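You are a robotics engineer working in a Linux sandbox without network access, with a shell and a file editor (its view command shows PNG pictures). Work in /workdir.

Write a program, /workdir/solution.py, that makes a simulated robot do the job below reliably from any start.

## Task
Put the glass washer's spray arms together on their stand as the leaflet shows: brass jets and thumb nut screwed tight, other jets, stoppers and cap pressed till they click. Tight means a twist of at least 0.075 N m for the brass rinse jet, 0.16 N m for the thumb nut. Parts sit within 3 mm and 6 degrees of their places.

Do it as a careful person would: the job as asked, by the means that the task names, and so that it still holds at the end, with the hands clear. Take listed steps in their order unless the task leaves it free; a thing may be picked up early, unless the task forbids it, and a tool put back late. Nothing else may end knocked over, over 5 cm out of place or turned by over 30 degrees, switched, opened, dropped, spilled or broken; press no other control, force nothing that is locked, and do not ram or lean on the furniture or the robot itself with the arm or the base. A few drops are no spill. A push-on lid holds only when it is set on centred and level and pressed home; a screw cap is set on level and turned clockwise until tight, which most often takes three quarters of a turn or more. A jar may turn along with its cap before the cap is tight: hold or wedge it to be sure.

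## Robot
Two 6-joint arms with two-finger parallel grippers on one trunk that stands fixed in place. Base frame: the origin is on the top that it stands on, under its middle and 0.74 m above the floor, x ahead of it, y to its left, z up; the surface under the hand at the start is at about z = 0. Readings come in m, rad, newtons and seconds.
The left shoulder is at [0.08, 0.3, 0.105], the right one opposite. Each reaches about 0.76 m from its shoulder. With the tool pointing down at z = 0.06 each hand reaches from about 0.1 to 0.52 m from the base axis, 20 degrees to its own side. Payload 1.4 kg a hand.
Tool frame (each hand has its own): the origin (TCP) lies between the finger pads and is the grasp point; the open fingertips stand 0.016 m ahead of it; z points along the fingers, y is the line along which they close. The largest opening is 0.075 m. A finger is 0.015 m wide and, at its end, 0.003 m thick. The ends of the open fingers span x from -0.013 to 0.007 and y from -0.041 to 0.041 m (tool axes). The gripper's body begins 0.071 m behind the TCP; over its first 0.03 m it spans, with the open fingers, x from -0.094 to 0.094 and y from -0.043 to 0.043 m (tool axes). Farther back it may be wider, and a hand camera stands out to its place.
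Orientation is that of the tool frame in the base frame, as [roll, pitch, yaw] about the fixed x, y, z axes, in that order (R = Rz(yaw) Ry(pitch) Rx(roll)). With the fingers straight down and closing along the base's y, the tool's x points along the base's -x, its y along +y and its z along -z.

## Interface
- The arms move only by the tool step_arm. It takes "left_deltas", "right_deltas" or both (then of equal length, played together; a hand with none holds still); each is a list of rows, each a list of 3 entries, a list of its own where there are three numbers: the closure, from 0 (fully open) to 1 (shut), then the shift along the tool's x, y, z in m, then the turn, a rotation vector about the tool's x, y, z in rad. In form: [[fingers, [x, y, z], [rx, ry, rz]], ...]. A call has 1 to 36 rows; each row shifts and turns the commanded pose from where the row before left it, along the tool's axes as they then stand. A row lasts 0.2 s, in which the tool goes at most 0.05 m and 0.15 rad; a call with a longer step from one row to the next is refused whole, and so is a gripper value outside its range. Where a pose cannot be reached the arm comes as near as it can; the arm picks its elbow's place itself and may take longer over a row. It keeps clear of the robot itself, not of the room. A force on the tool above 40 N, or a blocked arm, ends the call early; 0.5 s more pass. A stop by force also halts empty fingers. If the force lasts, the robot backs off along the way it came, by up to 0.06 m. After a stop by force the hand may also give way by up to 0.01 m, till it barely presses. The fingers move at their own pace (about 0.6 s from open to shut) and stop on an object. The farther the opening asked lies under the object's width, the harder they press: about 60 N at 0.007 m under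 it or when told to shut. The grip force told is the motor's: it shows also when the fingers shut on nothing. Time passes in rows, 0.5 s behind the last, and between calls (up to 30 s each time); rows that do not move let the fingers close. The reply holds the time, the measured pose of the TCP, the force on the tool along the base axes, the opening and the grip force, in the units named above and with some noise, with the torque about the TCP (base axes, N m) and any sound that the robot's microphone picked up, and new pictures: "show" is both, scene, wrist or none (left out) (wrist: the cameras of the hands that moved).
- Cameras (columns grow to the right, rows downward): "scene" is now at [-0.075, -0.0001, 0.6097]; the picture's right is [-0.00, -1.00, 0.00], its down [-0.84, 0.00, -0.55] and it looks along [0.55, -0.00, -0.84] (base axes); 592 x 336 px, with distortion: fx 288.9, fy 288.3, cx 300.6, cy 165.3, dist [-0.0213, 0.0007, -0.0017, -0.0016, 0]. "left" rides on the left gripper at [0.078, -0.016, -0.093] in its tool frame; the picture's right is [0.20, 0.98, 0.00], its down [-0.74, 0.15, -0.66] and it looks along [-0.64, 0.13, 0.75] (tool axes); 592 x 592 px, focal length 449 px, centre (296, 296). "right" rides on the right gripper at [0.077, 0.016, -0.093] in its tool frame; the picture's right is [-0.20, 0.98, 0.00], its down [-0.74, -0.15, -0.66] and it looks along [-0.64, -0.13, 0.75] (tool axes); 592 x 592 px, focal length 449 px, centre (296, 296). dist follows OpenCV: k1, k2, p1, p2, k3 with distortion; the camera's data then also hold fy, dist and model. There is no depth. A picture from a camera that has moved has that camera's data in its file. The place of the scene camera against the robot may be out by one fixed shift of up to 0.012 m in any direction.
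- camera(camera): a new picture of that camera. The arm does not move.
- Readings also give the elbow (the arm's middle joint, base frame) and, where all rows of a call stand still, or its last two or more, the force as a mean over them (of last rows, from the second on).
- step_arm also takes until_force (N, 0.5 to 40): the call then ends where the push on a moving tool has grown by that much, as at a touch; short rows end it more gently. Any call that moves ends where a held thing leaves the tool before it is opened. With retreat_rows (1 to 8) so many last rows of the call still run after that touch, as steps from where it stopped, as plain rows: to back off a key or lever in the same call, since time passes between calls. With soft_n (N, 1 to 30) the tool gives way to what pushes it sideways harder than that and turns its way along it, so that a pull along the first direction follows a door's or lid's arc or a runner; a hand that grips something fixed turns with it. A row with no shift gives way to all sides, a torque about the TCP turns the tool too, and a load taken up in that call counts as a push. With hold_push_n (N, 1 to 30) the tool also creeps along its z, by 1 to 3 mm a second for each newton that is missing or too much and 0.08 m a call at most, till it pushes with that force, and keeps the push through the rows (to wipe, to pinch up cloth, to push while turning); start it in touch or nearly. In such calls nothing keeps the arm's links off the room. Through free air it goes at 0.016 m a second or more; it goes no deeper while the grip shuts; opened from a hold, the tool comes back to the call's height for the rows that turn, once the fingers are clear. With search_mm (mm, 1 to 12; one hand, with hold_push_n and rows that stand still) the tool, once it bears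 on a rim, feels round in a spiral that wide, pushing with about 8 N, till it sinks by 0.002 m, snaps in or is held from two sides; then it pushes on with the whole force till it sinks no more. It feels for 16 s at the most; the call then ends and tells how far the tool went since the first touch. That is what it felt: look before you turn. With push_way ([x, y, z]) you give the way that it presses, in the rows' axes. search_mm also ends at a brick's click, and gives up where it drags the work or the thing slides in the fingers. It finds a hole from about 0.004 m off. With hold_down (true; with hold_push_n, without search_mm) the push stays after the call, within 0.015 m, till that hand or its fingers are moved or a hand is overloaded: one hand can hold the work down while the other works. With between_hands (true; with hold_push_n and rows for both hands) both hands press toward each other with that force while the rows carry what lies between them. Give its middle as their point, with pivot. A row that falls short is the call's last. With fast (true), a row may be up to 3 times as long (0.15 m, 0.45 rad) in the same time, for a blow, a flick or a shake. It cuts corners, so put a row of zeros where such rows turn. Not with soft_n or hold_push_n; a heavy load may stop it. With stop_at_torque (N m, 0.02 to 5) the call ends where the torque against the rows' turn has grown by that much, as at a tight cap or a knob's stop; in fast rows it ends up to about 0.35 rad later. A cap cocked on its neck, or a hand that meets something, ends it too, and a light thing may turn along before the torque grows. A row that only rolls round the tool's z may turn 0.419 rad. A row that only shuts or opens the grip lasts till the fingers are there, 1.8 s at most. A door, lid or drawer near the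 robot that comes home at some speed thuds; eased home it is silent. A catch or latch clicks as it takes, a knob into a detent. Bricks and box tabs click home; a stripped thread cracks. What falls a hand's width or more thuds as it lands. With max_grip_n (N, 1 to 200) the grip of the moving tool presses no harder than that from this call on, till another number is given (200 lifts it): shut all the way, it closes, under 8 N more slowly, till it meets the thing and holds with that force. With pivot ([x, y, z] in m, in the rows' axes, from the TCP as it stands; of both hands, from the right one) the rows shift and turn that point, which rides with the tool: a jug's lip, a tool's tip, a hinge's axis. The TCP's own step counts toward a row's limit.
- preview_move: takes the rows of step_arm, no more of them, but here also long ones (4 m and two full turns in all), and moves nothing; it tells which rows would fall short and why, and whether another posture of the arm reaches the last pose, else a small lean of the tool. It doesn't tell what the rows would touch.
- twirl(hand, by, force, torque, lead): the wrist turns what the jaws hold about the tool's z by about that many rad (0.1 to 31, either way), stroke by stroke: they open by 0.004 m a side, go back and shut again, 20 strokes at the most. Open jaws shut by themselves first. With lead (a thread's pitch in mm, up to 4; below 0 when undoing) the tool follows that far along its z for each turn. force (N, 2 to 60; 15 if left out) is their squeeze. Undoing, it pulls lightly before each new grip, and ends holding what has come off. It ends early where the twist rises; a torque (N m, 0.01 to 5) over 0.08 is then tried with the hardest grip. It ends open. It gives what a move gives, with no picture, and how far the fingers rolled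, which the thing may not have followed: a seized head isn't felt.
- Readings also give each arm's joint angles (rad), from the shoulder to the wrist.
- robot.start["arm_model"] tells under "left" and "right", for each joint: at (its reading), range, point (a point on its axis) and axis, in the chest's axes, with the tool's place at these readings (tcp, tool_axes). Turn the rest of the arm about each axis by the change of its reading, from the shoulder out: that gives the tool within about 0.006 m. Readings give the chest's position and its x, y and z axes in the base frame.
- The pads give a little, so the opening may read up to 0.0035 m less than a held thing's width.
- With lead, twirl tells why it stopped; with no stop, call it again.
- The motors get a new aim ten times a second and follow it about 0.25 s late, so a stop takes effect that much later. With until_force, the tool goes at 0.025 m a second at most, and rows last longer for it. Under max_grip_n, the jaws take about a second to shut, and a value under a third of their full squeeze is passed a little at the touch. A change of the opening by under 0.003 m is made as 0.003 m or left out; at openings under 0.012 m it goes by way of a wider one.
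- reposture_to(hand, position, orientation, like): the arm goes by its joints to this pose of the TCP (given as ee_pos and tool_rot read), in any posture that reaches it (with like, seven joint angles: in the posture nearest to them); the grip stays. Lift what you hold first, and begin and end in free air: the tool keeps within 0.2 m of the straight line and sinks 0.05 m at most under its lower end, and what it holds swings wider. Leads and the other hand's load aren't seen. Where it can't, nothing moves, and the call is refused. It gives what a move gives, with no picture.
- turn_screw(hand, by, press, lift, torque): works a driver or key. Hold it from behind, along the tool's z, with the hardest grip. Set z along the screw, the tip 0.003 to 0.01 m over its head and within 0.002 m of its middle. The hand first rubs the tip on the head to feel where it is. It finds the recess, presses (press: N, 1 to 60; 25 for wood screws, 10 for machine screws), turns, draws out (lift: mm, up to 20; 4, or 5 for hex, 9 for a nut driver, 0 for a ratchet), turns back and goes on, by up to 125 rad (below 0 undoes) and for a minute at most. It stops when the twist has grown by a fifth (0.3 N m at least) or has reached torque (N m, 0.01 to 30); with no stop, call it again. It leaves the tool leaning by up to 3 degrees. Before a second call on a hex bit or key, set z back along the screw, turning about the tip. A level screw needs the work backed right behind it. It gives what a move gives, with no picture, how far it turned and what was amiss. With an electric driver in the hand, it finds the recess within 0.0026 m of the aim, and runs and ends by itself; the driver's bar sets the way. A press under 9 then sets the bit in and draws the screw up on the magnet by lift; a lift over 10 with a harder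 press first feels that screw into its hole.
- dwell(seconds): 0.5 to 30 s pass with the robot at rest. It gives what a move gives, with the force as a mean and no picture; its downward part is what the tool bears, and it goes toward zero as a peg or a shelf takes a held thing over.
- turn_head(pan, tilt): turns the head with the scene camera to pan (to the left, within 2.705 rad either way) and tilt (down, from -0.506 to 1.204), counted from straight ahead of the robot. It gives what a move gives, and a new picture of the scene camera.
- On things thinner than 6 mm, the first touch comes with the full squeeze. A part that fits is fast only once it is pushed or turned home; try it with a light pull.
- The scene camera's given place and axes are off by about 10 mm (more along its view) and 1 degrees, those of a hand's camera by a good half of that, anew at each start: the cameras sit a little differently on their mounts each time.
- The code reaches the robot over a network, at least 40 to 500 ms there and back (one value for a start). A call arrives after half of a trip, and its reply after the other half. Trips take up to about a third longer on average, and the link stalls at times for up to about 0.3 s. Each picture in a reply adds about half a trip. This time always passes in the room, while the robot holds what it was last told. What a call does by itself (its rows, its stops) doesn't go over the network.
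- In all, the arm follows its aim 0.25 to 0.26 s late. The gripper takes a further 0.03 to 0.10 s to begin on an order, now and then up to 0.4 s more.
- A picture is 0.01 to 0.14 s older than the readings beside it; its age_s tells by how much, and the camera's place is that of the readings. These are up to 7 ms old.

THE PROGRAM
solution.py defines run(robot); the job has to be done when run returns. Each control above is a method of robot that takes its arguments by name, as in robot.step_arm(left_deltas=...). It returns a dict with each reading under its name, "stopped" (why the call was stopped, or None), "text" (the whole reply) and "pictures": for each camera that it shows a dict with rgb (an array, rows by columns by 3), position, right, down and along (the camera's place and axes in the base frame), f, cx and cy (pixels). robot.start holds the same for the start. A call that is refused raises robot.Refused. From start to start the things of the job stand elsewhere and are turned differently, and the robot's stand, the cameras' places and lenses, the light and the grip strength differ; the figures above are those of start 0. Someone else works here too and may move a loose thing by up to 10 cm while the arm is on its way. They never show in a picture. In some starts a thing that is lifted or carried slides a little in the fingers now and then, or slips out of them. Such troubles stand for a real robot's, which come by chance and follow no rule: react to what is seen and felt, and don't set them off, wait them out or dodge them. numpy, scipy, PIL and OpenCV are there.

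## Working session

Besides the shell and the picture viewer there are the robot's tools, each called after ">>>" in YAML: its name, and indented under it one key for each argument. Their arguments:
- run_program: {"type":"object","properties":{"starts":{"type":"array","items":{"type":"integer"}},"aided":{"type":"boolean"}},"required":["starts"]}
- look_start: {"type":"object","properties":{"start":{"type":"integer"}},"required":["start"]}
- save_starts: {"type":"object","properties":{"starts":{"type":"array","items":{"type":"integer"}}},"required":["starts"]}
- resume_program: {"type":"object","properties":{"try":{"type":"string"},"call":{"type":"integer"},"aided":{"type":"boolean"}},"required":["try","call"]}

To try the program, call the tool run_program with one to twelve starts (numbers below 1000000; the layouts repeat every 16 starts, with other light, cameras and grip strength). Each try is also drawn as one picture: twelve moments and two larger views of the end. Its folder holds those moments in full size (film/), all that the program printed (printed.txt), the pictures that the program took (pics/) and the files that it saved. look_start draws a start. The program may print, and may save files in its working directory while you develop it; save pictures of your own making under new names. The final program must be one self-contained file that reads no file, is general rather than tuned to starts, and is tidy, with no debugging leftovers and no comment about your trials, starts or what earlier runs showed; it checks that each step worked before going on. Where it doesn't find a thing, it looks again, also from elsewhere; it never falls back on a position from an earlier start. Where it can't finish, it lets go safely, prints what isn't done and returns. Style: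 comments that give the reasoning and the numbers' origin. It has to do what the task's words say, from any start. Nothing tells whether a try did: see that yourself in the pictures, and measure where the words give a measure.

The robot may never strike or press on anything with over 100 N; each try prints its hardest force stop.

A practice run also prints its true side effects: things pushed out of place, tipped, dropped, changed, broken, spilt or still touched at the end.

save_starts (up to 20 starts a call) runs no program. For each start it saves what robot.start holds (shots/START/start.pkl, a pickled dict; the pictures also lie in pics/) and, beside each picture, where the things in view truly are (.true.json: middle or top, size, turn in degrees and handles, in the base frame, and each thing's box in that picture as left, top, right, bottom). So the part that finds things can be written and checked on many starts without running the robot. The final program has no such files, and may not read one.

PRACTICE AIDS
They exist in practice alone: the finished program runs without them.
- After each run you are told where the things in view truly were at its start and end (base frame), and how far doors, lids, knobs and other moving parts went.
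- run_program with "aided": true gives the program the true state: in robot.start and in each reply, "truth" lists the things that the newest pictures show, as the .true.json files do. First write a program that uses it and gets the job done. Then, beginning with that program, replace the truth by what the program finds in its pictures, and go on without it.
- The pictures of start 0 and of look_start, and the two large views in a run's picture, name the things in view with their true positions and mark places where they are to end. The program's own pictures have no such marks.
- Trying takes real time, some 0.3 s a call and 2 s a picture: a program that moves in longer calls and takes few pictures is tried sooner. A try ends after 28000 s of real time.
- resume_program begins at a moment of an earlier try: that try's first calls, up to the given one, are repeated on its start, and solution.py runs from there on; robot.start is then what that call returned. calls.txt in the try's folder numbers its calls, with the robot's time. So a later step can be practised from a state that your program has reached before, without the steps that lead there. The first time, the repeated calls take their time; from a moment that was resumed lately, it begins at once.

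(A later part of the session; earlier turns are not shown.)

```bash
cd /workdir && cat src/60_world.py
```

```text
# ---------------------------------------------------------------- what is where

LOCAL_DOUBT = spread(.6, .15)  # of a hand's pose, what a calibration of the links leaves unexplained
FIT_DOUBT = spread(.25, .1)  # of a fitted pose, from the errors of the shapes themselves
ON_TABLE = spread((15, 15, .2), (.05, .05, 4))
ZONES = {STAND: ((.18, .46), (-.28, .1), (0, 180)),  # the x, y and turn in which each large thing is sought
         ARM_BOARD: ((.24, .42), (.12, .38), (-15, 16)), JET_BOARD: ((.24, .42), (-.53, -.28), (-15, 16)),
         TUB: ((.2, .4), (.42, .66), (-6, 7)), LEAFLET: ((.44, .6), (-.22, .12), (-9, 10))}
INVENTORY = {RING: 3, WASH_ARM: 1, SLEEVE: 1, RINSE_ARM: 1, BLUE_JET: 4, ORANGE_JET: 2, STOPPER: 2, BRASS_JET: 4,
             NUT: 1, CAP: 1}


class Head:
    """The scene camera, as an owner of errors like an arm."""

    def __init__(self, picture):
        self.camera = camera_pose(picture)

    def correct(self, change):
        self.camera = nudge(self.camera, change)

    def rates(self):
        return np.eye(6)


class World:
    """One Kalman filter over the errors of the cameras' poses and the poses of all things.

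    Whatever a picture shows thus both locates that thing and calibrates the arm that took the picture.
    """

    def __init__(self, arms):
        self.arms, self.cover, self.slots, self.built = arms, np.zeros((0, 0)), {}, []
        for arm in arms:
            arm.uncalibrate()
            self.enter(arm, arm.doubt())

    @property
    def things(self):
        return [owner for owner in self.slots if isinstance(owner, Thing)]

    def loose(self, kind=None):
        return [thing for thing in self.things
                if isinstance(thing.kind, Part) and kind in (None, thing.kind) and thing not in self.built]

    def enter(self, owner, doubt):
        self.slots[owner] = np.arange(len(doubt)) + len(self.cover)
        self.cover = block_diag(self.cover, doubt)
        return owner

    def attach(self, thing, host, doubt):
        """Enters a thing that sits on another, and so shares what isn't known about that one's pose."""
        self.enter(thing, doubt)
        share = np.eye(len(self.cover))
        share[np.ix_(self.slots[thing], self.slots[host])] = lever(thing.pose[:3, 3] - host.pose[:3, 3])
        self.cover = share @ self.cover @ share.T
        thing.host = host
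        self.built.append(thing)
        return thing

    def load_of(self, thing):
        """A thing and all that sits on it."""
        things = [thing]
        for other in self.built:
            things += [other] * (other.host in things)
        return things

    def loosen(self, thing, doubt):
        """Allows for a move of a thing, together with all that sits on it."""
        share = np.zeros((len(self.cover), 6))
        for other in self.load_of(thing):
            share[self.slots[other]] = lever(other.pose[:3, 3] - thing.pose[:3, 3])
        self.cover += share @ doubt @ share.T

    def forget(self, thing):
        gone, self.built = self.slots.pop(thing), [other for other in self.built if other is not thing]
        self.cover = np.delete(np.delete(self.cover, gone, 0), gone, 1)
        self.slots = {owner: slot - 6 * (slot[0] > gone[0]) for owner, slot in self.slots.items()}

    def sight(self, view, thing):
        """How the thing's pose as the camera sees it depends on the filter's state."""
        H = np.zeros((6, len(self.cover)))
        H[:, self.slots[view.owner]] = -lever(thing.pose[:3, 3] - view.eye) @ view.owner.rates()
        if thing in self.slots:
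            H[:, self.slots[thing]] = np.eye(6)
        return H

    def in_front(self, view, point, radius, but=None):
        """The things that may hide something of a ball."""
        way = point - view.eye
        return [thing for thing in self.things if thing is not but and not norm(
            np.cross(thing.middle - view.eye, unit(way))) > thing.kind.radius + radius]

    def observe(self, view, thing, least=.3):
        """Fits a known thing and, if that share of its edges is there, learns from it. Returns the fit."""
        H = self.sight(view, thing)
        doubt, gap = H @ self.cover @ H.T + FIT_DOUBT, 3 + 2 * thing.kind.long
        others = self.in_front(view, thing.middle, thing.kind.radius, thing)
        fit = view.find(thing.kind, thing.pose, doubt, gap, others)
        if fit.score < .55 and thing not in self.built:  # perhaps it was nudged, or placed wrongly from a poor view
            nudged = spread((4, 4, 3), 2) if isinstance(thing.kind, Part) else spread((4, 4, .2), (.05, .05, 1))
            wider = view.find(thing.kind, thing.pose, doubt + nudged, gap, others)
            if wider.score > max(fit.score + .12, least + .1) and wider.all_round > .3:
                self.loosen(thing, nudged)
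                fit, doubt = wider, doubt + nudged
        if fit.score > least:
            gain = self.cover @ H.T @ inv(np.eye(6) + fit.info @ doubt)
            change = gain @ (fit.info @ offset(fit.pose, thing.pose) + fit.pull)
            self.cover -= gain @ fit.info @ H @ self.cover
            self.cover = (self.cover + self.cover.T) / 2
            for owner, slot in self.slots.items():
                owner.correct(change[slot])
            view.pose = view.owner.camera
        return fit

    def head_view(self, picture):
        view = View(picture)
        view.owner, view.pose, view.fits = self.head, self.head.camera, {}
        return view

    @staticmethod
    def sweep(view, body):
        """Tries a large thing all over its end of the table, in a picture of the scene camera."""
        xs, ys, yaws = ZONES[body]
        places = np.array(list(itertools.product(np.arange(*xs, 6 * MM), np.arange(*ys, 6 * MM), [0])))
        found = []
        for R in rot(np.outer(np.arange(*yaws, 3) * DEG, UP)):
            points, ways = view.edges(body, frame(R, places.mean(0)), 4, ())
            points, ways = points[::1 + len(points) // 90], ways[::1 + len(points) // 90]
            merit = view.match(points, ways, frame(R, places), 1) / len(points)
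            found.append((merit.max(), frame(R, places[merit.argmax()])))
        fits = [view.fit(body, M, spread((5, 5, 8), (.7, .7, 2)), gap=3)
                for _, M in sorted(found, key=lambda pair: -pair[0])[:5]]
        return max(fits, key=lambda fit: fit.score)

    def locate_furniture(self, picture):
        self.head = self.enter(Head(picture), spread(10, 1))
        view, things = self.head_view(picture), []
        for body in ZONES:
            things.append(self.enter(Thing(body, level(self.sweep(view, body).pose)), ON_TABLE))
            self.observe(view, things[-1], .2)
        self.stand, *self.boards, self.tub, self.leaflet = things

    def follow_stand(self, picture):
        """Whether the scene camera shows the stand in another place than was thought; it is then entered there."""
        view, stand = self.head_view(picture), self.stand
        here, best = view.fit(STAND, stand.pose, spread((2, 2, 2), .5), gap=3), self.sweep(view, STAND)
        pose = level(best.pose)
        if pose[:3, 0] @ stand.pose[:3, 0] < 0:  # it looks the same from both sides
            pose = pose @ frame(rot(np.pi * UP))
        moved = best.score > here.score + .05 and (np.abs(offset(pose, stand.pose)) > [.006] * 3 + [.04] * 3).any()
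        if moved:
            change = pose @ inv(stand.pose)
            for thing in self.load_of(stand):
                thing.pose = change @ thing.pose
            self.loosen(stand, ON_TABLE)
        return moved

    def floor(self, points, margin=0):
        """The height of the table, a board or the stand's foot under these points."""
        plates = [(board, BOARD_HALF) for board in self.boards] + [(self.stand, half) for half in FOOT_HALVES]
        on = [(np.abs(apply(inv(thing.pose), points)[..., :2]) < half + margin).all(-1) for thing, half in plates]
        return np.any(on, 0) * BOARD_TOP

    def obstacles(self, around, but=(), detail=.05):
        """Points on all that a hand working about these places could meet; they lie closer near the first."""
        around = np.reshape(around, (-1, 3))
        things = [thing for thing in self.things if thing not in (*but, *self.boards)] + self.fixtures() + ROBOT
        points = []
        for thing in things:
            few = apply(thing.pose, thing.kind.few_dots)
            points.append(few)
            if norm(few - around[0], axis=1).min() < detail:
                points.append(thing.dots[norm(thing.dots - around[0], axis=1) < detail])
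        points = np.vstack(points)
        return points[(points[:, 2] > 3 * MM) & (cKDTree(around).query(points)[0] < .25)]

    def fixtures(self):
        return [Thing(body, board.pose) for body, board in zip((ARM_FIXTURES, JET_FIXTURES), self.boards)]

    def take_in(self, arm, picture):
        """Learns from a picture of this hand's camera about every known thing in it."""
        # What the calibration leaves unexplained changes smoothly with the posture.
        kept = min(.97, np.exp(-norm(arm.q - arm.looked_from) / .6))
        local, arm.looked_from = self.slots[arm][48:], arm.q
        self.cover[local] *= kept
        self.cover[:, local] *= kept
        self.cover[np.ix_(local, local)] += (1 - kept ** 2) * LOCAL_DOUBT
        arm.correct(np.r_[np.zeros(48), (kept - 1) * arm.error[48:]])
        view = View(picture)
        view.owner, view.pose, view.fits = arm, arm.camera, {}
        hand = arm.fingers() + [Thing(RAIL, arm.pose)]
        if arm.held:
            self.check_hold(view, arm)
            hand.append(Thing(arm.held.kind, arm.pose @ arm.held.pose))
        view.free[view.silhouette(hand, 4)] = 0
        view.fields.clear()
        shown = {thing: view.shows(apply(thing.pose, thing.kind.dots[::7])).mean()
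                 for thing in self.things if thing not in (self.tub, self.leaflet)}
        for thing in sorted(shown, key=lambda thing: -shown[thing] * view.scale(thing.middle) * thing.kind.radius):
            if shown[thing] > .1 and view.scale(thing.middle) > (600 if thing.kind.long else 1300):
                view.fits[thing] = self.observe(view, thing, .4 if thing.kind.long else .5)
        return view

    def check_hold(self, view, arm):
        """Measures how the held part sits between the pads, where it may have slid or tipped since the last look."""
        held, turn = arm.held, np.kron(np.eye(2), arm.pose[:3, :3])
        fits, others = [], [*arm.fingers(), self.stand, *self.built]
        for slide in spread((.3, .05, .3), (.2, 1, .2)), spread((3, .2, 3), (1, 8, 1)):
            doubt = turn @ (held.doubt + slide) @ turn.T
            fit = view.find(held.kind, arm.pose @ held.pose, doubt, 3 + 2 * held.kind.long, others)
            fits.append((fit.score - .06 * len(fits), fit, doubt))
        held.score, fit, doubt = max(fits, key=lambda entry: entry[0])
        if held.score > .3:
            held.pose, held.doubt = inv(arm.pose) @ fit.pose, turn.T @ inv(inv(doubt) + fit.info / 4) @ turn

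    def seeds(self, view, least):
        """Places within the arms' reach where something at least that round shows, the roundest first."""
        step, blur, finest = (1, 0, 0) if view.owner is self.head else (3, 2, 1150)
        uv = np.mgrid[:view.free.shape[1]:step, :view.free.shape[0]:step].T.astype(float)
        points = view.ground(uv, .015)
        scale = view.scale(points)
        reach = np.min([norm(points - arm.chain.points[0], axis=2) for arm in self.arms], 0)
        searched = (view.free > 0) & ~view.silhouette([self.tub, self.leaflet])
        searched = searched[::step, ::step] & (scale > finest) & (reach < .62) & (reach > .08)
        angles, merit = np.arange(14) * 2 * np.pi / 14, np.zeros(scale.shape, np.float32)
        for radius in 7.5 * MM, 10.5 * MM, 15.5 * MM:
            circle = uv[searched, None] + radius * scale[searched, None, None] * heading(angles)[:, :2]
            found = sample(view.field(blur), circle).reshape(len(circle), 28) @ heading(2 * angles)[:, :2].ravel() / 14
            merit[searched] = np.maximum(merit[searched], found)
        peaks = (merit > least) & (merit == cv2.dilate(merit, np.ones((7, 7))))
        # A part lies on the bare table or a board; round patches of cloths and of the room have none about them.
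        colours = view.colours[::step, ::step]
        bare = (norm(colours[..., :2], axis=2) < .12) & (colours[..., 2] > -.8) | (self.floor(view.ground(uv, 0)) > 0)
        circle = uv[peaks, None] + .022 * scale[peaks, None, None] * heading(angles)[:, :2]
        free = sample(view.free, circle)
        peaks[peaks] = (sample(bare.astype(np.float32), circle / step) * free).sum(1) > .45 * free.sum(1)
        return points[peaks][np.argsort(-merit[peaks])]

    def explains(self, view, point):
        """Whether a known thing is what shows at this point."""
        beyond, on_foot = view.ground(view.project(point), np.array([[-.01], [.011]]))
        return any(norm(np.cross(thing.middle - point, unit(point - view.eye))) < .012
                   or thing.hides(on_foot if thing is self.stand else beyond, view.eye)[0]
                   for thing in self.in_front(view, point, .01) if thing not in self.boards)

    def locate_arm(self, view, kind, hubs):
        """Tries a spray arm in all directions about each of these places."""
        turns, doubt = rot(np.outer(np.arange(0, 180, 2) * DEG, UP)), spread((4, 4, 8), (3, 3, 2))
        points, ways = kind.outline(.5 * UP, 6 * MM)
        poses = np.array([frame(turns, view.ground(view.project(hub), height + .02) - .02 * UP)
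                          for hub in hubs for height in (.006, .017)]).reshape(-1, 4, 4)  # lying, or in its cradles
        fits = [view.fit(kind, M, doubt, reaches=(3, 2, 2), gap=2)
                for M in poses[np.argsort(-view.match(points, ways, poses, 0))[:8]]]
        best = max(fits, key=lambda fit: fit.score, default=Fit(None))
        if best.score > .35:
            thing = self.enter(Thing(kind, best.pose), doubt)
            thing.score = self.observe(view, thing).score

    def glance(self, picture):
        """Enters what the scene camera shows. A small part is six pixels wide there: a guess, to be checked."""
        view = self.head_view(picture)
        for thing in [self.stand, *self.boards]:
            self.observe(view, thing)
        seeds = self.seeds(view, .66)
        for kind in WASH_ARM, RINSE_ARM:
            known = [thing for thing in self.things if thing.kind is kind]
            if not known or known[0] not in self.built and self.observe(view, known[0]).score < .35:
                for thing in known:
                    self.forget(thing)
                self.locate_arm(view, kind, [point for point in seeds if not self.explains(view, point)])
        fixtures = cKDTree(np.vstack([thing.dots for thing in self.fixtures()]))
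        for point in seeds:
            uv = view.project(point)
            *hue, shade = np.median(sample(view.colours, uv + heading(np.arange(8.))[:, :2] * view.scale(point) * 5 * MM), 0)
            kind = min((BLUE_JET, ORANGE_JET, CAP, BRASS_JET, STOPPER), key=lambda kind: norm(hue - .7 * kind.hue))
            on_blue = self.floor(point) and point[1] > self.stand.pose[1, 3]  # dark and blue shows through holes there
            if on_blue and kind in (BLUE_JET, STOPPER) or kind is STOPPER and shade > -.8:
                if fixtures.query(point)[0] < .008:
                    continue
                kind = max((RING, NUT, SLEEVE), key=lambda kind: next(self.rough_fits(kind, view, uv))[0])
            if not self.explains(view, point):
                middle = view.ground(uv, self.floor(point) + .7 * kind.height) - .7 * kind.height * UP
                self.enter(Thing(kind, frame(p=middle)), spread((5, 5, 1), (2, 2, 20)))

    def rests(self, kind, view, uv):
        """The poses in which a part that shows about at this pixel may rest, each with its doubt."""
        flat, leaning = spread((3, 3, .3), (.5, .5, 12)), spread((3, 3, 2), (8, 8, 12))
        round_about = rot(np.outer(np.arange(12) * 30 * DEG, UP))
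        spins = rot(np.outer([0, 20, 40] if kind is BRASS_JET else [0], DEG * UP))
        ways = [(R, flat) for R in spins]
        if kind not in (RING, SLEEVE, NUT):
            ways += [(R @ rot(np.pi * EY), flat) for R in spins]
        ways += [(R @ rot(np.pi / 2 * EY) @ rot(30 * DEG * UP), spread((3, 3, .5), (2, 2, 12)))
                 for R in round_about[:6 if kind in (RING, SLEEVE, NUT) else 12]]
        ways += [(R @ rot(22 * DEG * EY), leaning) for R in round_about[::2]]
        for floor in {float(self.floor(view.ground(uv, .015), margin)) for margin in (-.016, .016)}:
            for R, doubt in ways:
                height = floor - ((kind.dots - kind.middle) @ R[2]).min()
                yield frame(R, view.ground(uv, height) - R @ kind.middle), doubt

    def rough_fits(self, kind, view, uv):
        """(merit, pose, doubt) for each way in which this kind could lie at the pixel."""
        shifts = np.array(list(itertools.product(np.arange(-6, 7, 2), np.arange(-6, 7, 2), [0], [0], [0], [0]))) * MM
        for M, doubt in self.rests(kind, view, uv):
            points, ways = view.edges(kind, M, 5, ())
            merit = view.match(points, ways, nudge(M, shifts), 1) / (len(points) + 5)
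            yield merit.max(), nudge(M, shifts[merit.argmax()]), doubt

    def identify(self, view, point, but=None):
        """The small part that best explains what shows about there, and the doubt of its resting pose."""
        uv, scale = view.project(point), view.scale(point)
        hue = np.median(sample(view.colours, uv + np.mgrid[-2:3, -2:3].T * 2.5 * MM * scale), (0, 1))[:2]
        H = self.sight(view, Thing(None, frame(p=point)))
        unsure = H @ self.cover @ H.T * np.outer(*[[0, 0, 1, 1, 1, 0]] * 2) + FIT_DOUBT
        rough = [(*entry, kind) for kind in INVENTORY if not kind.long and norm(hue - kind.hue) < kind.hue_range + .17
                 for entry in self.rough_fits(kind, view, uv)]
        best = Thing(None, None), None
        for merit, M, doubt, kind in sorted(rough, key=lambda entry: -entry[0])[:7]:
            if merit > .25:
                fit = view.find(kind, M, doubt + unsure, 3, self.in_front(view, point, kind.radius, but))
                thing = Thing(kind, fit.pose)
                thing.score, thing.scale = self.merit(view, thing, fit), scale
                if thing.score > max(best[0].score, .3):
                    thing.pose = nudge(M, offset(fit.pose, M) * (np.diag(doubt) > [0, 0, 1e-6, .002, .002, 0]))
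                    best = thing, doubt
        return best

    @staticmethod
    def merit(view, thing, fit):
        """How well a fitted part explains the picture: its edges are there, no others, and the colour is right."""
        dots = thing.dots
        dots = dots[view.shows(dots) & ~thing.hides(dots + unit(view.eye - dots) * MM, view.eye)]
        if len(dots) < 10 or fit.score < .3:
            return 0
        inner = np.argsort(norm(view.project(dots) - view.project(thing.middle), axis=1))[:len(dots) * 2 // 3]
        *hue, shade = np.median(sample(view.colours, view.project(dots[inner])), 0)
        if norm(hue - thing.kind.hue) > thing.kind.hue_range or not thing.kind.shade[0] < shade < thing.kind.shade[1]:
            return 0
        return (fit.score + 2 * fit.all_round) / 3 - .5 * view.strays(thing)

    def adopt(self, view, thing, doubt):
        """Enters a newly found part, unless a better one already fills its room; those that are worse go."""
        inside = thing.middle + (thing.dots - thing.middle) * .7
        rivals = [other for other in self.loose() if cKDTree(inside).query(
            other.middle + (other.dots - other.middle) * .7)[0].min() < 2.5 * MM]
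        if all(other.score + other.kind.radius < thing.score + thing.kind.radius for other in rivals):
            for other in rivals:
                self.forget(other)
            view.fits[thing] = self.observe(view, self.enter(thing, doubt))

    def recheck(self, view, thing, merit):
        """Tries all other ways that a known part could lie, and drops it if it isn't there."""
        new, doubt = self.identify(view, thing.middle, thing)
        if new.score > merit + .04 or merit < .25:
            self.forget(thing)
            if new.kind:
                self.adopt(view, new, doubt)
        else:
            thing.score, thing.scale = merit, view.scale(thing.middle)

    def search(self, view, near, within):
        """Brings the list of small loose parts about a place up to date with this picture."""
        for thing in self.loose():
            if not thing.kind.long and norm(thing.middle - near) < within and thing in view.fits and thing in self.slots and self.in_view(view, thing) > .8:
                merit = self.merit(view, thing, view.fits[thing])
                if merit < .25 or merit < .7 and view.scale(thing.middle) > 1.2 * thing.scale:
                    self.recheck(view, thing, merit)
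                elif merit > thing.score:
                    thing.score, thing.scale = merit, view.scale(thing.middle)
        for point in self.seeds(view, .34)[:25]:
            if norm(point - near) < within and not self.explains(view, point):
                thing, doubt = self.identify(view, point)
                if thing.score > .42 and self.in_view(view, thing) > .4:
                    self.adopt(view, thing, doubt)

    def in_view(self, view, thing):
        """The share of a thing that neither the hand nor other things hide."""
        dots = thing.dots[::5]
        seen = view.shows(dots)
        for other in self.in_front(view, thing.middle, thing.kind.radius, thing):
            if other not in self.boards:
                seen &= ~other.hides(dots, view.eye)
        return seen.mean()
```

```bash
cd /workdir && cat src/70_hands.py src/75_plan.py
```

```text
# ---------------------------------------------------------------- looking, reaching and grasping

DOWN = np.diag([-1., 1, -1])
PAD = np.array([1.5, 0, 11]) * MM  # the middle of the pads, 5 mm short of their tips
LEANS = np.arange(-170, 181, 10) * DEG
SPINS = np.arange(24) * 15 * DEG
ROOM = 12 * MM  # by which the fingers open wider than a part
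PARKED = np.array([-1.05, .05, 1.3, 1.25, np.pi / 2, 0])  # high, and turned out to the arm's own side
HOVER = 12 * MM  # from this far above its host a held part doesn't hide it from the camera


def attitude(yaw, lean):
    """The tool's axes: straight down, leant so that the camera sinks, and turned about the upright."""
    return rot(np.multiply.outer(yaw, UP)) @ rot(np.multiply.outer(lean, -EY)) @ DOWN


@functools.cache
def holds(kind):
    """Each lean and grip height for this kind of part, and the tool's poses on the part for them at each spin."""
    leans, grips = np.array(list(itertools.product(LEANS, kind.grips))).T
    R = attitude(SPINS, leans[:, None])
    return leans, grips, frame(R, grips[:, None, None] * UP - R @ PAD)


class Hands:
    """Both arms at work in the world: safe travel, search, and picking and putting parts."""

    def __init__(self, robot):
        self.robot, self.arms = robot, [Arm(robot, hand) for hand in ('right', 'left')]
        self.world = self.busy = None

    def look(self, arm, near=None, within=.06):
        """Takes in a picture of this hand's camera, and searches it for parts about a place."""
        view = self.world.take_in(arm, arm.picture())
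        if near is not None:
            self.world.search(view, near, within)
        return view

    def on_spindle(self, pose):
        return norm((pose - self.world.stand.pose)[:2, 3]) < 8 * MM

    def overview(self):
        """A picture of the scene camera with both arms out of its way."""
        if self.busy:
            self.travel(self.busy, PARKED)
        return self.robot.turn_head(pan=0, tilt=.88)['pictures']['scene']

    def survey(self):
        picture = self.overview()
        self.world.follow_stand(picture)
        self.world.glance(picture)

    def begin(self):
        """Finds the furniture and calibrates the arms; all over again if the stand was moved meanwhile."""
        for arm in self.arms:
            high = arm.angles - [0, .3, 0, 0, 0, 0]
            arm.follow(np.vstack([np.linspace(arm.angles, high, 8), np.linspace(high, PARKED, 30)]), .04)
        picture = self.overview()
        for _ in range(3):
            self.world = World(self.arms)
            self.world.locate_furniture(picture)
            for arm in self.arms[::-1]:
                self.calibrate(arm)
            first, picture = picture, self.overview()
            before, after = (World.sweep(View(shot), STAND).pose for shot in (first, picture))
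            if norm(before[:2, 3] - after[:2, 3]) < 6 * MM and abs(np.cross(before[:3, 0], after[:3, 0])[2]) < .04:
                break
        self.world.glance(picture)

    def calibrate(self, arm):
        """Three looks at the stand, which has the clearest edges, from different postures."""
        away = self.world.stand.pose[:3, 3] - arm.chain.points[0]
        for short, swing, roll in (.05, 0, 0), (.09, -.2 * arm.side, -.7 * arm.side), (.02, .15 * arm.side, 0):
            azimuth = np.arctan2(away[1], away[0]) + swing
            place = arm.chain.points[0] * [1, 1, 0] + (norm(away[:2]) - short) * heading(azimuth) + .19 * UP
            poses = frame(rot(np.outer(np.arange(10, 50, 5) * DEG, np.cross(heading(azimuth), UP)))
                          @ attitude(azimuth + roll, 0), place)
            self.travel(arm, poses[np.argmax(arm.chain.slack(arm.angles_for(poses)) > .1)])
            self.look(arm)

    def travel(self, arm, goal, opening=None):
        """Goes to a pose, or to joint angles, by the shortest of some ever higher ways that is clear."""
        if self.busy not in (None, arm):
            self.travel(self.busy, PARKED)
        self.busy = arm
        end = arm.angles_for(goal) if goal.ndim > 1 else goal
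        if arm.chain.slack(end) < .012:
            raise Setback('a pose is out of reach')
        if goal is PARKED and norm(end - arm.angles) < .1:
            return
        lift = 0
        if arm.held:  # it first rises straight off a peg, out of a socket, or off the spindle
            part = arm.pose @ arm.held.pose
            lift = max(.025, self.on_spindle(part) * ((SPINDLE_TOP + 14) * MM - part[2, 3]))
        points = self.world.obstacles(arm.pose_at(np.linspace(arm.angles, end, 9))[:, :3, 3], detail=0)

        def upwards(q, height):
            path = arm.angles_for(raised(arm.pose_at(q), np.arange(0, height + 1e-6, .01)))
            return np.vstack([q, path[np.cumprod(arm.chain.slack(path) > .03) > 0][1:]])

        ways = []
        for rise, fall, swing in itertools.product((0, .04, .1), (0, .04, .1), (0, .12, .25, .4, .6)):
            out, back = upwards(arm.angles, rise + lift), upwards(end, fall)[::-1]
            share = np.linspace(0, 1, 26)[1:-1, None]
            middle = out[-1] + (back[0] - out[-1]) * (3 - 2 * share) * share ** 2
            middle[:, 1] -= swing * np.sin(np.pi * share[:, 0]) ** .7  # the shoulder lifts the whole arm
            ways.append((rise + fall + .6 * swing, np.vstack([out, middle, back])[1:]))
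        best = None
        for length, path in sorted(ways, key=lambda way: way[0]):
            poses = arm.pose_at(np.vstack([arm.angles, path]))
            gap = np.minimum(*arm.gaps(poses, max(arm.width, opening or 0), points, self.world.floor, arm.held)[:2])
            gone = np.r_[0, np.cumsum(norm(np.diff(poses[:, :3, 3], axis=0), axis=1))]
            wanted = np.minimum(20 * MM, np.minimum(gap[0] + .1 * gone, gap[-1] + .1 * (gone[-1] - gone)) - 2 * MM)
            lack = max(0, (wanted - gap).max())
            if best is None or lack < best[0]:
                best = lack, path, gap
            if not lack:
                break
        lack, path, gap = best
        if lack and gap[1:-1].min() < min(0, gap[0], gap[-1]) - 2 * MM and not arm.held and goal is not PARKED:
            raise Setback('no way is clear')
        arm.opening = arm.opening if opening is None else opening
        arm.go(path, np.clip(1.6 * np.minimum(gap[1:], gap[:-1]), .014, .04))

    def explore(self, found, near=None, looks=24):
        """Looks over the table until found() holds, each time from where most is to be seen that wasn't yet."""
        world = self.world
        cells = np.mgrid[-.05:.66:.02, -.8:.5:.02, .01:.02].reshape(3, -1).T
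        if near is None:
            apart = np.min([norm(np.maximum(np.abs(cells - board.pose[:3, 3])[:, :2] - BOARD_HALF, 0), axis=1)
                            for board in world.boards], 0)
        else:
            apart = norm(cells - near, axis=1)
        worth = 1 / (1 + (apart / .06) ** 4)
        for thing in world.loose():  # what only the scene camera has seen may well be something else
            worth[norm(cells - thing.middle, axis=1) < .02] += 20 * (near is None and not thing.score)
        worth[cKDTree(world.obstacles(cells, world.loose() + [world.stand], 0)).query(cells)[0] < .02] *= .05
        options = []
        for arm in self.arms:
            grid = np.array([(azimuth * DEG, *reach, roll) for azimuth in range(-90, 91, 15) for roll in (0, -1.7, 1.7)
                             for reach in ((.2, 0), (.26, 0), (.32, .1), (.39, .25), (.46, .45))])
            azimuth, radius, lean, roll = grid.T
            poses = frame(rot(lean[:, None] * np.cross(heading(azimuth), UP)) @ attitude(azimuth + roll, 0),
                          arm.chain.points[0] * [1, 1, 0] + radius[:, None] * heading(azimuth) + .14 * UP)
            q = arm.angles_for(poses)
            gap = arm.gaps(poses, .075, world.obstacles(poses[:, :3, 3], detail=0), world.floor)[0]
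            view = View(self.robot.start['pictures'][arm.hand])
            view.pose = arm.camera
            view.free[view.silhouette([Thing(body, arm.pose @ frame(p=side * .0375 * EY))
                                       for body, side in zip(FINGERS, (1, -1))] + [Thing(RAIL, arm.pose)], 22)] = 0
            view.free[:22] = view.free[-22:] = view.free[:, :22] = view.free[:, -22:] = 0
            for k in np.flatnonzero((arm.chain.slack(q) > .06) & (gap > .02)):
                view.pose = poses[k] @ arm.mount
                options.append((arm, q[k], view.shows(cells) & (view.scale(cells) > 1350)))
        for _ in range(looks):
            if found():
                return True
            k = np.argmax([worth @ seen / (2 + norm((q - arm.angles) * [1.5, 1, 1, 0, 1, 1]) + 3 * (arm is not self.busy))
                           for arm, q, seen in options])
            arm, q, seen = options.pop(k)
            try:
                self.travel(arm, q, .075)
            except Setback:
                continue
            self.look(arm, arm.pose[:3, 3], 1)
            worth[seen] *= .06
        return found()




# ---------------------------------------------------------------- choosing how to hold a part

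SCREW_GRIP = 10.5 * MM  # a height of the pads over the seat that suits the part all the way down its thread
REGRASP = 3  # what setting a part down and taking it anew costs, in the units of strain()


class Seat:
    """A place for a kind of part, in the axes of the thing that takes it, and how it is put there.

    The part must find its way in `depth` above the seat, and is clear of its host from `clear` on. All in mm.
    """

    def __init__(self, kind, how, host, at, depth, clear, R=np.eye(3)):
        self.kind, self.how, self.host, self.depth, self.clear = kind, how, host, depth * MM, clear * MM
        self.place = frame(R, np.array(at) * MM)

    @property
    def pose(self):
        return self.host.pose @ self.place


class Planner:
    """Weighs all holds on a part by how well they suit both where it lies and where it is to go."""

    def __init__(self, world):
        self.world, self.failures = world, []

    def strain(self, arm, poses, opening, rises, points, own=None):
        """What it costs to have the tool at each of these heights above each pose; infinite where it can't be.

        Joints near their stops, a leaning tool, little room round the hand, a blocked view and having gone wrong
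        before all add to it.
        """
        shape, poses = poses.shape[:-2], poses.reshape(-1, 4, 4)
        cost = np.full((len(rises), len(poses)), np.inf)
        alive = np.flatnonzero((poses[:, 2, 2] < -.45) & (np.abs(poses[:, 2, 1]) < .6))
        for row, rise in zip(cost, rises):
            if len(alive):
                slack = arm.chain.slack(arm.angles_for(raised(poses[alive], rise)))
                alive, slack = alive[slack > .04], slack[slack > .04]
            if len(alive):
                gap, height, sight = arm.gaps(raised(poses[alive], rise), opening, points, self.world.floor)
                if own is not None:  # the part itself is meant to be no farther than ROOM / 2 from the pads
                    gap = np.minimum(gap, 1.5 * arm.gaps(raised(poses[alive], rise), opening, own, self.world.floor)[0])
                row[alive] = (np.maximum(0, 1 - slack / .25) ** 2 * 2 + (1 + poses[alive, 2, 2]) * 2
                              + np.maximum(0, 1 - gap / (7 * MM)) ** 2 * 4 + np.maximum(0, 1 - height / (4 * MM)) ** 2 * 2
                              + (rise >= rises[1]) * np.clip(1 - sight / (4 * MM), 0, 1))
                row[alive[(gap < -2 * MM) | (height < .3 * MM)]] = np.inf
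                alive = alive[np.isfinite(row[alive])]
        for other, pose in self.failures:
            cost += 1.5 * (other is arm) * (norm(offset(poses, pose).reshape(-1, 2, 3), axis=2) < [.02, .5]).all(1)
        return np.maximum.accumulate(cost).reshape((len(rises),) + shape)

    def taking(self, arm, thing):
        """The cost of each hold on a part where it lies."""
        kind = thing.kind
        points = self.world.obstacles(thing.middle, [thing])
        own = apply(thing.pose, kind.few_dots)
        cost = self.strain(arm, thing.pose @ holds(kind)[2], kind.width + ROOM, (.035, .012, 0), points, own)[-1]
        return cost + (kind is BRASS_JET) * np.abs(np.sin(3 * SPINS))

    def putting(self, arm, seat, poses):
        """The cost of each of these tool poses for a part on its seat, and how far above it the hand must let go."""
        rises = np.r_[seat.clear + HOVER, np.linspace(max(0, seat.depth - 9 * MM), 0, int(seat.depth / .012) + 1)]
        points = self.world.obstacles(seat.pose[:3, 3])
        cost = self.strain(arm, poses, seat.kind.width + .7 * ROOM, rises, points)[1:]
        cost = cost + ((rises[1:] / (30 * MM)) ** 2).reshape((-1,) + (1,) * (cost.ndim - 1))
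        cost, rise = cost.min(0), rises[1:][cost.argmin(0)]
        if seat.how == 'screw':  # a first turn before letting go starts the thread
            cost = cost + np.isinf(np.roll(cost, cost.shape[-1] // 4, -1))
        return cost, rise

    def stroking(self, arm, seat, poses, points):
        """The cost of having the tool at each of these poses about a part on its thread, and of coming down to it."""
        opening = seat.kind.width + ROOM
        return [self.strain(arm, poses, opening, rises, points)[-1] for rises in ((2 * MM, 0), (.022, .01, 0))]

    def strokes(self, thing, seat):
        """The best arm, first tool pose and sweep for turning a part: one to three flats of a hexagon a stroke."""
        leans, options = np.arange(-20, 41, 5)[:, None] * DEG, []
        R = attitude(SPINS, leans)
        poses = frame(level(thing.pose)[:3, :3], seat.pose[:3, 3] + SCREW_GRIP * UP) @ frame(R, -R @ PAD)
        points = self.world.obstacles(thing.middle, [thing])
        for arm in self.world.arms:
            there, coming = self.stroking(arm, seat, poses, points)
            ahead = np.maximum.accumulate([np.roll(there, k, -1) for k in range(13)])
            for flats in 1, 2, 3:
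                cost = ahead[4 * flats] + coming / 2 + (leans / (8 * DEG)) ** 2 + 6 / flats + (arm.side > 0)
                cost = cost + 99 * (thing.kind is BRASS_JET) * np.abs(np.sin(3 * SPINS))
                options.append((cost.min(), arm, poses.reshape(-1, 4, 4)[cost.argmin()], flats * np.pi / 3))
        cost, *best = min(options, key=lambda option: option[0])
        if not cost < 60:
            raise Setback(f'no hand can turn the {thing.kind.name}')
        return best

    def finishing(self, arm, seat):
        """The cost of putting a part on its seat from each hold. A round part may be turned on the way."""
        leans, _, poses = holds(seat.kind)
        cost = self.putting(arm, seat, seat.pose @ poses)[0]
        cost = cost + (leans[:, None] / DEG / {'slip': 60, 'rest': 90, 'press': 22, 'screw': 22}[seat.how]) ** 2
        if seat.kind.long:
            return np.minimum(cost, np.roll(cost, len(SPINS) // 2, 1))
        return np.broadcast_to(cost.min(1, keepdims=True), cost.shape)

    def free_spot(self, kind):
        """A bare place on the table that both arms reach well."""
        spots = np.mgrid[.16:.3:.01, -.26:.12:.01, :1].reshape(3, -1).T
        room = cKDTree(self.world.obstacles(spots, detail=0)[:, :2]).query(spots[:, :2])[0]
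        room[self.world.floor(spots, .03) > 0] = 0
        return spots[np.argmax(np.minimum(room, .09) - .1 * norm(spots - [.22, 0, 0], axis=1))]

    def rests(self, kind):
        """The seats on a free spot: upright, then lying in several directions."""
        table, spot = Thing(None, np.eye(4)), self.free_spot(kind) / MM
        lying = [rot(yaw * UP) @ rot(np.pi / 2 * EY) for yaw in SPINS[::3]] * (not kind.long)
        return [Seat(kind, 'rest', table, spot - R @ kind.middle * [1, 1, 0] / MM - (kind.corners @ R[2]).min() / MM * UP, 0, 0, R)
                for R in [np.eye(3)] + lying]

    def choose(self, things, seat):
        """The best part, arm and hold, and where to put the part next: its seat, or a rest on the way there."""
        arms = self.world.arms
        take = np.array([[self.taking(arm, thing) + 2 * (thing.score < .45) for arm in arms] for thing in things])
        goals, after = [seat], [np.array([self.finishing(arm, seat) for arm in arms])]
        for rest in self.rests(seat.kind):
            least = (take[:, None] + np.array(after)).min()
            if least < take.min() + after[0].min() + REGRASP * min(len(goals), 2):
                break
            there = np.array([self.finishing(arm, rest) for arm in arms])
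            goals.append(rest)
            after.append(there + REGRASP + (there + np.min(after[:2], 0)).min())
        total = take[:, None] + np.array(after)
        if not np.isfinite(total.min()):
            raise Setback(f'no hold on a {seat.kind.name} will do')
        which, goal, arm, _, _ = np.unravel_index(total.argmin(), total.shape)
        return things[which], arms[arm], after[goal][arm], goals[goal]
```

```bash
cd /workdir && cat src/80_job.py
```

```text
# ---------------------------------------------------------------- the job

class Unfinished(Exception):
    """A part could not be put in its place."""


class Job(Hands):
    def __init__(self, robot):
        super().__init__(robot)
        self.planner = self.trying = self.stuck = None
        self.last_seen, self.screwed, self.done = {}, 0, []

    def grasp_for(self, arm, thing, after):
        """The best tool pose on a part, given what each hold costs later. The present attitude is a little preferred."""
        poses = thing.pose @ holds(thing.kind)[2]
        cost = self.planner.taking(arm, thing) + after + .4 * norm(offset(poses, arm.pose)[..., 3:], axis=-1)
        if not np.isfinite(cost.min()):
            raise Setback(f'no hold on the {thing.kind.name} will do')
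        best = np.unravel_index(cost.argmin(), cost.shape)
        self.trying = arm, poses[best]
        return holds(thing.kind)[2][best]

    def look_at(self, arm, thing):
        """The part as it turns out to lie in a new picture."""
        view = self.look(arm, thing.middle)
        found = [other for other in self.world.loose(thing.kind) if norm(other.middle - thing.middle) < .025
                 and other in view.fits and view.fits[other].score > (.33 if other.kind.long else .42)]
        if not found:
            if thing in self.world.slots:
                self.world.forget(thing)
            self.trying = None
            raise Setback(f'no {thing.kind.name} lies there')
        found = min(found, key=lambda other: norm(other.middle - thing.middle))
        if found is not thing and found.pose[:3, 2] @ thing.pose[:3, 2] < .95:
            self.trying = None
            raise Setback(f'the {thing.kind.name} lies otherwise')
        return found

    def pick(self, arm, thing, after):
        kind = thing.kind

        def over(height):
            """The grasp, raised till the pads are that far above the part, or above the spindle that it is on."""
            top = thing.dots[norm(thing.dots - thing.middle, axis=1) < .03, 2].max()
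            if self.on_spindle(thing.pose):
                top, height = SPINDLE_TOP * MM, height / 2
            return raised(thing.pose @ hold, top + height - apply(thing.pose @ hold, PAD)[2])

        hold, self.last_seen[kind] = self.grasp_for(arm, thing, after), thing.middle
        for height in .03, .022, .022:
            self.travel(arm, over(height), kind.width + ROOM)
            say('arrived', (offset(arm.pose, over(height)) * SC).round(1))
            thing = self.look_at(arm, thing)
            hold = self.grasp_for(arm, thing, after)
            miss = offset(over(height), arm.pose)
            if norm(miss[:2]) < 10 * MM and norm(miss[3:]) < .3:
                break
        goal = thing.pose @ hold
        self.world.forget(thing)
        arm.move(over(.013), raised(goal, .5 * MM), pace=.01)
        arm.settle(apply(goal, PAD), PAD, 2.2 * MM, 1.5 * MM)
        say('at grasp', desc(thing), (offset(arm.pose, goal) * SC).round(1))
        arm.grip(0)
        say('width', arm.width, arm.reply[arm.hand + '_grip_force'])
        if not -4.5 * MM < arm.width - kind.width < 3 * MM:
            raise Setback(f'the fingers missed the {kind.name}')
        # The pads centre the part and turn its axis square to them.
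        held = inv(arm.pose) @ thing.pose
        square = rot(np.cross(held[:3, 2], unit(held[:3, 2] * [1, 0, 1]))) @ held[:3, :3]
        arm.held = Thing(kind, frame(square, apply(held, kind.grips[0] * UP) * [1, 0, 1] - kind.grips[0] * square[:, 2]))
        arm.held.doubt = spread((1, .15, 1), (.7, 3, 1 if kind.long else 8))

    def fetch(self, seat):
        """Picks up a part for this seat, and returns where to put it next."""
        known = functools.partial(self.world.loose, seat.kind)
        if not known():
            self.survey()
        if not known() and seat.kind in self.last_seen:
            self.explore(known, self.last_seen[seat.kind], 6)
        if not known() and not self.explore(known):
            raise Setback(f'no {seat.kind.name} is to be seen')
        things, self.stuck = [self.stuck] if self.stuck in known() else known(), None
        try:
            thing, arm, after, goal = self.planner.choose(things, seat)
        except Setback:  # they, or what seems to be in the way, may have been seen wrongly
            for thing in things:
                self.explore(lambda: False, thing.middle, 2)
            raise
        say('plan', desc(thing), arm.hand, goal.how)
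        self.pick(arm, thing, after)
        return goal

    def aim(self, arm, seat, turn, rise):
        """The tool pose that has the held part this far above its seat, turned so about its axis."""
        return raised(seat.pose @ frame(rot(np.multiply.outer(turn, UP))), rise) @ inv(arm.held.pose)

    def short_of(self, arm, seat):
        """How far the held part still is above its seat."""
        return (arm.pose @ arm.held.pose - seat.pose)[2, 3]

    def best_turn(self, arm, seat):
        """The cost of putting the held part on this seat, its turn there, and the height at which to let go."""
        turns = np.array([0, np.pi]) if seat.kind.long else np.arange(48) * 7.5 * DEG
        cost, rises = self.planner.putting(arm, seat, self.aim(arm, seat, turns, 0))
        return cost.min(), turns[cost.argmin()], rises[cost.argmin()]

    def bring(self, arm, seat):
        """Brings the held part over its seat. Returns its turn there and the height at which to let go."""
        for surveyed in False, True:
            cost, turn, rise = self.best_turn(arm, seat)
            if not np.isfinite(cost):
                raise Setback('this hold will not do')
            self.trying = arm, self.aim(arm, seat, turn, 0)
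            self.travel(arm, self.aim(arm, seat, turn, seat.clear + HOVER))
            say('arrived', (offset(arm.pose, self.aim(arm, seat, turn, seat.clear + HOVER)) * SC).round(1), 'cost %.2f rise %d' % (cost, rise * 1000))
            fits = self.look(arm).fits
            if surveyed or seat.how == 'rest' or any(fits[host].score > .38 and fits[host].all_round > .15
                                                     for host in (self.world.stand, seat.host) if host in fits):
                return turn, rise
            self.survey()

    def thread_in(self, arm, seat, turn, rise, push=0):
        """Lines the held part up just over its seat and lowers it till it is that far above it. Returns its turn."""
        gap = 3 * MM
        heights = np.array([seat.clear + 5 * MM] * (seat.clear > seat.depth) + [seat.depth + gap])
        arm.move(*self.aim(arm, seat, np.full(len(heights), turn), heights), pace=.008)
        for _ in range(3):
            # The shoulder alone closes the gap, on a slightly slanting arc.
            point = arm.held.pose[:3, 3]
            rate = (lever(arm.pose[:3, :3] @ point) @ arm.chain.rates(arm.q)[1])[:3, 1]
            arm.settle(apply(seat.pose, seat.depth * UP) + rate / rate[2] * gap, point, .75 * MM, 1.5 * MM)
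            self.look(arm)
            miss = apply(arm.pose, arm.held.pose[:3, 3]) - apply(seat.pose, seat.depth * UP)
            say('miss', (miss - rate / rate[2] * miss[2])[:2] * 1000, '%.1f' % (miss[2] * 1000))
            if norm(miss - rate / rate[2] * miss[2]) < 1.1 * MM:
                break
        inside = arm.angles - np.eye(6)[1] * (miss[2] + 2 * MM) / rate[2]
        arm.go([inside, *arm.way(arm.pose_at(inside), self.aim(arm, seat, turn, rise))], .005, free=False, push=push)
        say('down', (offset(arm.pose, self.aim(arm, seat, turn, 0)) * SC).round(1))
        if self.short_of(arm, seat) > seat.depth - 2.5 * MM and not seat.kind.long:
            turn -= self.turn_on(arm, seat, turn, 60 * DEG, 6)  # with all joints moving, a chamfer can steer the hand
        if self.short_of(arm, seat) > seat.depth - 2.5 * MM:
            raise Setback(f'the {seat.kind.name} does not go on')
        return turn

    def turn_on(self, arm, seat, turn, angle, push):
        """Pushes the held part down and turns it clockwise by as much of the angle as the hold allows."""
        angles = np.arange(0, angle + .1, .1)
        poses = self.aim(arm, seat, turn - angles, self.short_of(arm, seat))
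        cost = self.planner.stroking(arm, seat, poses, self.world.obstacles(seat.pose[:3, 3]))[0]
        last = np.cumprod(np.isfinite(cost)).sum() - 2
        if last < 2 or arm.follow(arm.angles_for(poses[1:last + 1]), .04, free=False, push=push):
            return 0
        say('turned on', last * 6, (offset(arm.pose, self.aim(arm, seat, turn - angles[last], 0)) * SC).round(1))
        return angles[last]

    def let_go(self, arm, seat, turn, away=None):
        """Leaves the part on its seat, and checks that it isn't caught higher up."""
        world, thing = self.world, Thing(seat.kind, seat.pose @ frame(rot(turn * UP)))
        if seat.how == 'screw':
            thing.pose = raised(thing.pose, self.short_of(arm, seat))
        arm.let_go(.8 * ROOM)
        world.loosen(world.stand, spread((1, 1, 0), (0, 0, .4)))
        world.attach(thing, seat.host, spread((.3, .3, 1), (.4, .4, .6)))
        self.back_off(arm, away)
        view = self.look(arm)
        score = view.fits[thing].score if thing in view.fits else 0
        say('placed', 'z %.1f' % (1000 * (inv(world.stand.pose) @ thing.pose)[2, 3]), '%.2f' % score)
        if seat.how == 'slip':
            doubt, others = spread((.7, .7, 2), 2), world.in_front(view, thing.middle, seat.kind.radius, thing)
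            fit = max((view.find(seat.kind, raised(thing.pose, height), doubt, 4, others)
                       for height in np.arange(5 * MM, seat.depth + 4 * MM, 5 * MM)), key=lambda fit: fit.score)
            say('higher', '%.1f %.2f' % (1000 * (fit.pose - seat.pose)[2, 3], fit.score))
            if fit.score > max(score + .15, .5) and (fit.pose - seat.pose)[2, 3] > 3 * MM:
                world.forget(thing)
                self.stuck = world.enter(Thing(seat.kind, fit.pose), doubt)
                raise Setback(f'the {seat.kind.name} is caught above its place')
        return thing

    @staticmethod
    def back_off(arm, away=None):
        """Takes the open hand straight up from a part, as far as the arm can."""
        path = arm.angles_for(raised(arm.pose, np.linspace(0, .025, 6)[1:]) if away is None else
                              nudge(arm.pose, np.outer(np.linspace(0, 1, 12)[1:], offset(away, arm.pose))))
        path = path[np.cumprod(arm.chain.slack(path) > .012) > 0]
        if len(path):
            arm.follow(path)

    def rest(self, arm, seat):
        """Sets the part down on the table, to be taken anew."""
        turn, _ = self.bring(arm, seat)
        arm.move(self.aim(arm, seat, turn, 0), pace=.005, free=False, push=2)
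        say('down', (offset(arm.pose, self.aim(arm, seat, turn, 0)) * SC).round(1))
        pose = frame(seat.pose[:3, :3] @ rot(turn * UP), (arm.pose @ arm.held.pose)[:3, 3] - self.short_of(arm, seat) * UP)
        arm.let_go(ROOM)
        self.last_seen[seat.kind] = self.world.enter(Thing(seat.kind, pose), spread((2, 2, .5), (1, 1, 5))).middle
        self.back_off(arm)
        self.look(arm, pose[:3, 3])

    def slip(self, arm, seat):
        """Slips the part over the spindle, whose shoulder is the narrow place."""
        turn, rise = self.bring(arm, seat)
        top = arm.pose
        turn = self.thread_in(arm, seat, turn, max(rise, seat.depth - 9 * MM))
        if self.short_of(arm, seat) > rise + 3 * MM:
            arm.move(self.aim(arm, seat, turn, rise), pace=.008, free=False)
            say('down', (offset(arm.pose, self.aim(arm, seat, turn, 0)) * SC).round(1))
        return self.let_go(arm, seat, turn, raised(top, -5 * MM))

    def press(self, arm, seat):
        """Presses the part home, harder each time up to the 30 N that a push fit may need, till it clicks."""
        turn, _ = self.bring(arm, seat)
        arm.heard = ''
        turn = self.thread_in(arm, seat, turn, 0)
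        slack = arm.command
        for force in 22, 30, 36:
            if 'snap' not in arm.heard:
                arm.play_rows(arm.rows_through(slack + np.outer([.5, 1, 1, 1, .5, 0], arm.load(force))))
                say('pressed', force, '%.1f' % (self.short_of(arm, seat) * 1000), arm.heard)
        if 'snap' not in arm.heard:
            raise Setback(f'the {seat.kind.name} does not click')
        return self.let_go(arm, seat, turn)

    def screw(self, arm, seat):
        """Sets the part on its thread, and starts it with up to half a turn."""
        turn = self.thread_in(arm, seat, self.bring(arm, seat)[0], 3 * MM, 4)
        self.screwed = self.turn_on(arm, seat, turn, np.pi, 3)
        return self.let_go(arm, seat, turn - self.screwed)

    @staticmethod
    def swing(arm, seat, pose, first, last):
        """The joint angles as a pose of the tool goes clockwise about a seat's axis, from one angle to another."""
        turns = np.linspace(first, last, int(abs(last - first) / .1) + 2)[1:]
        return arm.angles_for(seat.pose @ frame(rot(np.outer(-turns, UP))) @ inv(seat.pose) @ pose)

    def stroke(self, arm, seat, sweep):
        """Grips the part, turns it and lets go. Tells whether it was tight.

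        The pads slip before the thread can take harm. Near its end the turn goes by steps, each with a check: the
        twist read is the true one plus up to 0.1 N m of friction, and a tight hexagon pries the fingers apart.
        """
        turns, tight, squeeze = THREADS[seat.kind]
        arm.grip(0, squeeze)
        try:
            if abs(arm.width - seat.kind.width) > 4 * MM:
                raise Setback(f'the fingers missed the {seat.kind.name}')
            pose, narrowest, done = arm.pose, arm.width, 0
            arm.held = Thing(seat.kind, inv(pose) @ seat.pose)
            while done < sweep - .01:
                slack = (turns - .2) * 2 * np.pi - self.screwed
                step = min(sweep - done, max(slack, 20 * DEG))
                arm.go(self.swing(arm, seat, pose, done, done + step), .04, free=False, push=3 * (self.screwed < 4), twist=.3)
                done, self.screwed, narrowest = done + step, self.screwed + step, min(narrowest, arm.width)
                say('turned %.2f' % (self.screwed / 2 / np.pi), (offset(arm.pose @ arm.held.pose, seat.pose) * SC).round(1), 'T', arm.torque, arm.width, arm.reply[arm.hand + '_grip_force'])
                if slack < .5 and (arm.torque[2] > tight + .13 or arm.width > narrowest + 1.3 * MM):
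                    return True
        finally:
            arm.let_go(ROOM)

    def tighten(self, thing, seat):
        arm, start, sweep = self.planner.strokes(thing, seat)
        say('strokes', arm.hand, '%.1f' % sweep, start[:3, 2])
        self.trying, place = (arm, start), inv(seat.pose) @ start
        self.travel(arm, raised(start, .022), seat.kind.width + ROOM)
        self.look(arm)
        start = seat.pose @ place
        arm.move(raised(start, .013), start, pace=.01)
        self.world.loosen(thing, spread((0, 0, 4), (0, 0, 30)))
        while self.screwed < (THREADS[seat.kind][0] + 3) * 2 * np.pi:
            arm.settle(apply(start, PAD), PAD, 1.5 * MM, 1.5 * MM)
            if self.stroke(arm, seat, sweep):
                thing.pose = frame(thing.pose[:3, :3], seat.pose[:3, 3])
                self.world.loosen(self.world.stand, spread((1, 1, 0), (0, 0, 1)))
                self.back_off(arm)
                self.look(arm)
                return say('home', desc(thing), (offset(thing.pose, seat.pose) * SC).round(1))
            arm.go(self.swing(arm, seat, start, sweep, 0), .04, fast=True)
        raise Unfinished(f'the {seat.kind.name} does not come tight')

    def recover(self):
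        """Keeps a part that is still held. An empty hand opens, backs off and looks what has become of its part."""
        arm = self.busy
        if self.trying:
            self.planner.failures.append(self.trying)
        if arm.held and arm.width > arm.held.kind.width - 6 * MM:
            return
        lost, place = arm.held, apply(arm.pose, PAD)
        if arm.opening == 0:
            arm.let_go(2 * ROOM)
        if place[2] < .03 or lost:
            self.back_off(arm)
        self.look(arm, place, 1)
        if lost:
            self.last_seen[lost.kind] = place * [1, 1, 0]
            self.survey()

    def mount(self, seat):
        """Gets one part onto this seat, by way of rests if need be. A hold that fails three times is given up."""
        goal, thing, tries, trouble = seat, None, 0, None
        for _ in range(20):
            try:
                self.trying = None
                if not thing:
                    if not self.busy.held:
                        goal, tries = self.fetch(seat), 0
                    tries += 1
                    if tries > 3:
                        goal = self.rest_for(self.busy)
                    thing = getattr(self, goal.how)(self.busy, goal)
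                if thing and seat.how == 'screw':
                    self.tighten(thing, seat)
                if thing:
                    self.done.append(seat.kind)
                    save(self, seat.kind.name)
                    return thing
            except (Setback, self.robot.Refused) as setback:
                say('SETBACK', setback)
                trouble = setback
                self.recover()
        raise Unfinished(trouble)

    def rest_for(self, arm):
        """The rest that suits the present hold best; an upright one is preferred."""
        rests = self.planner.rests(arm.held.kind)
        return min(rests, key=lambda rest: self.best_turn(arm, rest)[0] + 2 * (rest is not rests[0]))

    def assemble(self):
        """The leaflet's steps in their order. The heights (mm) are those of the collar, the forks and the nipples."""
        self.begin()
        self.planner, stand = Planner(self.world), self.world.stand

        def on_spindle(kind, z, turn=0):
            return self.mount(Seat(kind, 'slip', stand, (0, 0, z), SPINDLE_SHOULDER - z, SPINDLE_TOP - z, rot(turn * UP)))

        def in_pairs(kind, how, host, x, z, depth):
            for end in 1, -1:
                self.mount(Seat(kind, how, host, (end * x, 0, z), depth, depth))

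        on_spindle(RING, 26.8)
        wash_arm = on_spindle(WASH_ARM, 37.8)
        for kind, x in zip((BLUE_JET, BLUE_JET, ORANGE_JET), WASH_NIPPLES):
            in_pairs(kind, 'press', wash_arm, x, 17.9, 9)
        in_pairs(STOPPER, 'press', wash_arm, END_HOLE, 8.6, 9)
        on_spindle(SLEEVE, 63)
        on_spindle(RING, 85.8)
        rinse_arm = on_spindle(RINSE_ARM, 94.3, np.pi / 2)
        for x in RINSE_NIPPLES:
            in_pairs(BRASS_JET, 'screw', rinse_arm, x, 16.8, 8)
        on_spindle(RING, 113.3)
        self.mount(Seat(NUT, 'screw', stand, (0, 0, SPINDLE_SHOULDER), *[SPINDLE_TOP - SPINDLE_SHOULDER] * 2))
        self.mount(Seat(CAP, 'press', stand, (0, 0, SPINDLE_TOP - 9), 9, 9))

    def leave(self):
        """Sets down what is still held, and takes the hand out of the way."""
        arm = self.busy
        for _ in range(3):
            with contextlib.suppress(Setback, self.robot.Refused):
                if arm.held:
                    self.rest(arm, self.rest_for(arm))
                return self.travel(arm, PARKED)


def run(robot):
    job = Job(robot)
    try:
        job.assemble()
    except (Unfinished, Setback, robot.Refused) as trouble:
        left = [f'{count - job.done.count(kind)} {kind.name}' for kind, count in INVENTORY.items()
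                if job.done.count(kind) < count]
        print(f'Not finished: {trouble}. Not in place: {", ".join(left)}.')
    else:
        print('All parts are in place, clicked in or screwed tight.')
    if job.busy:
        job.leave()
```

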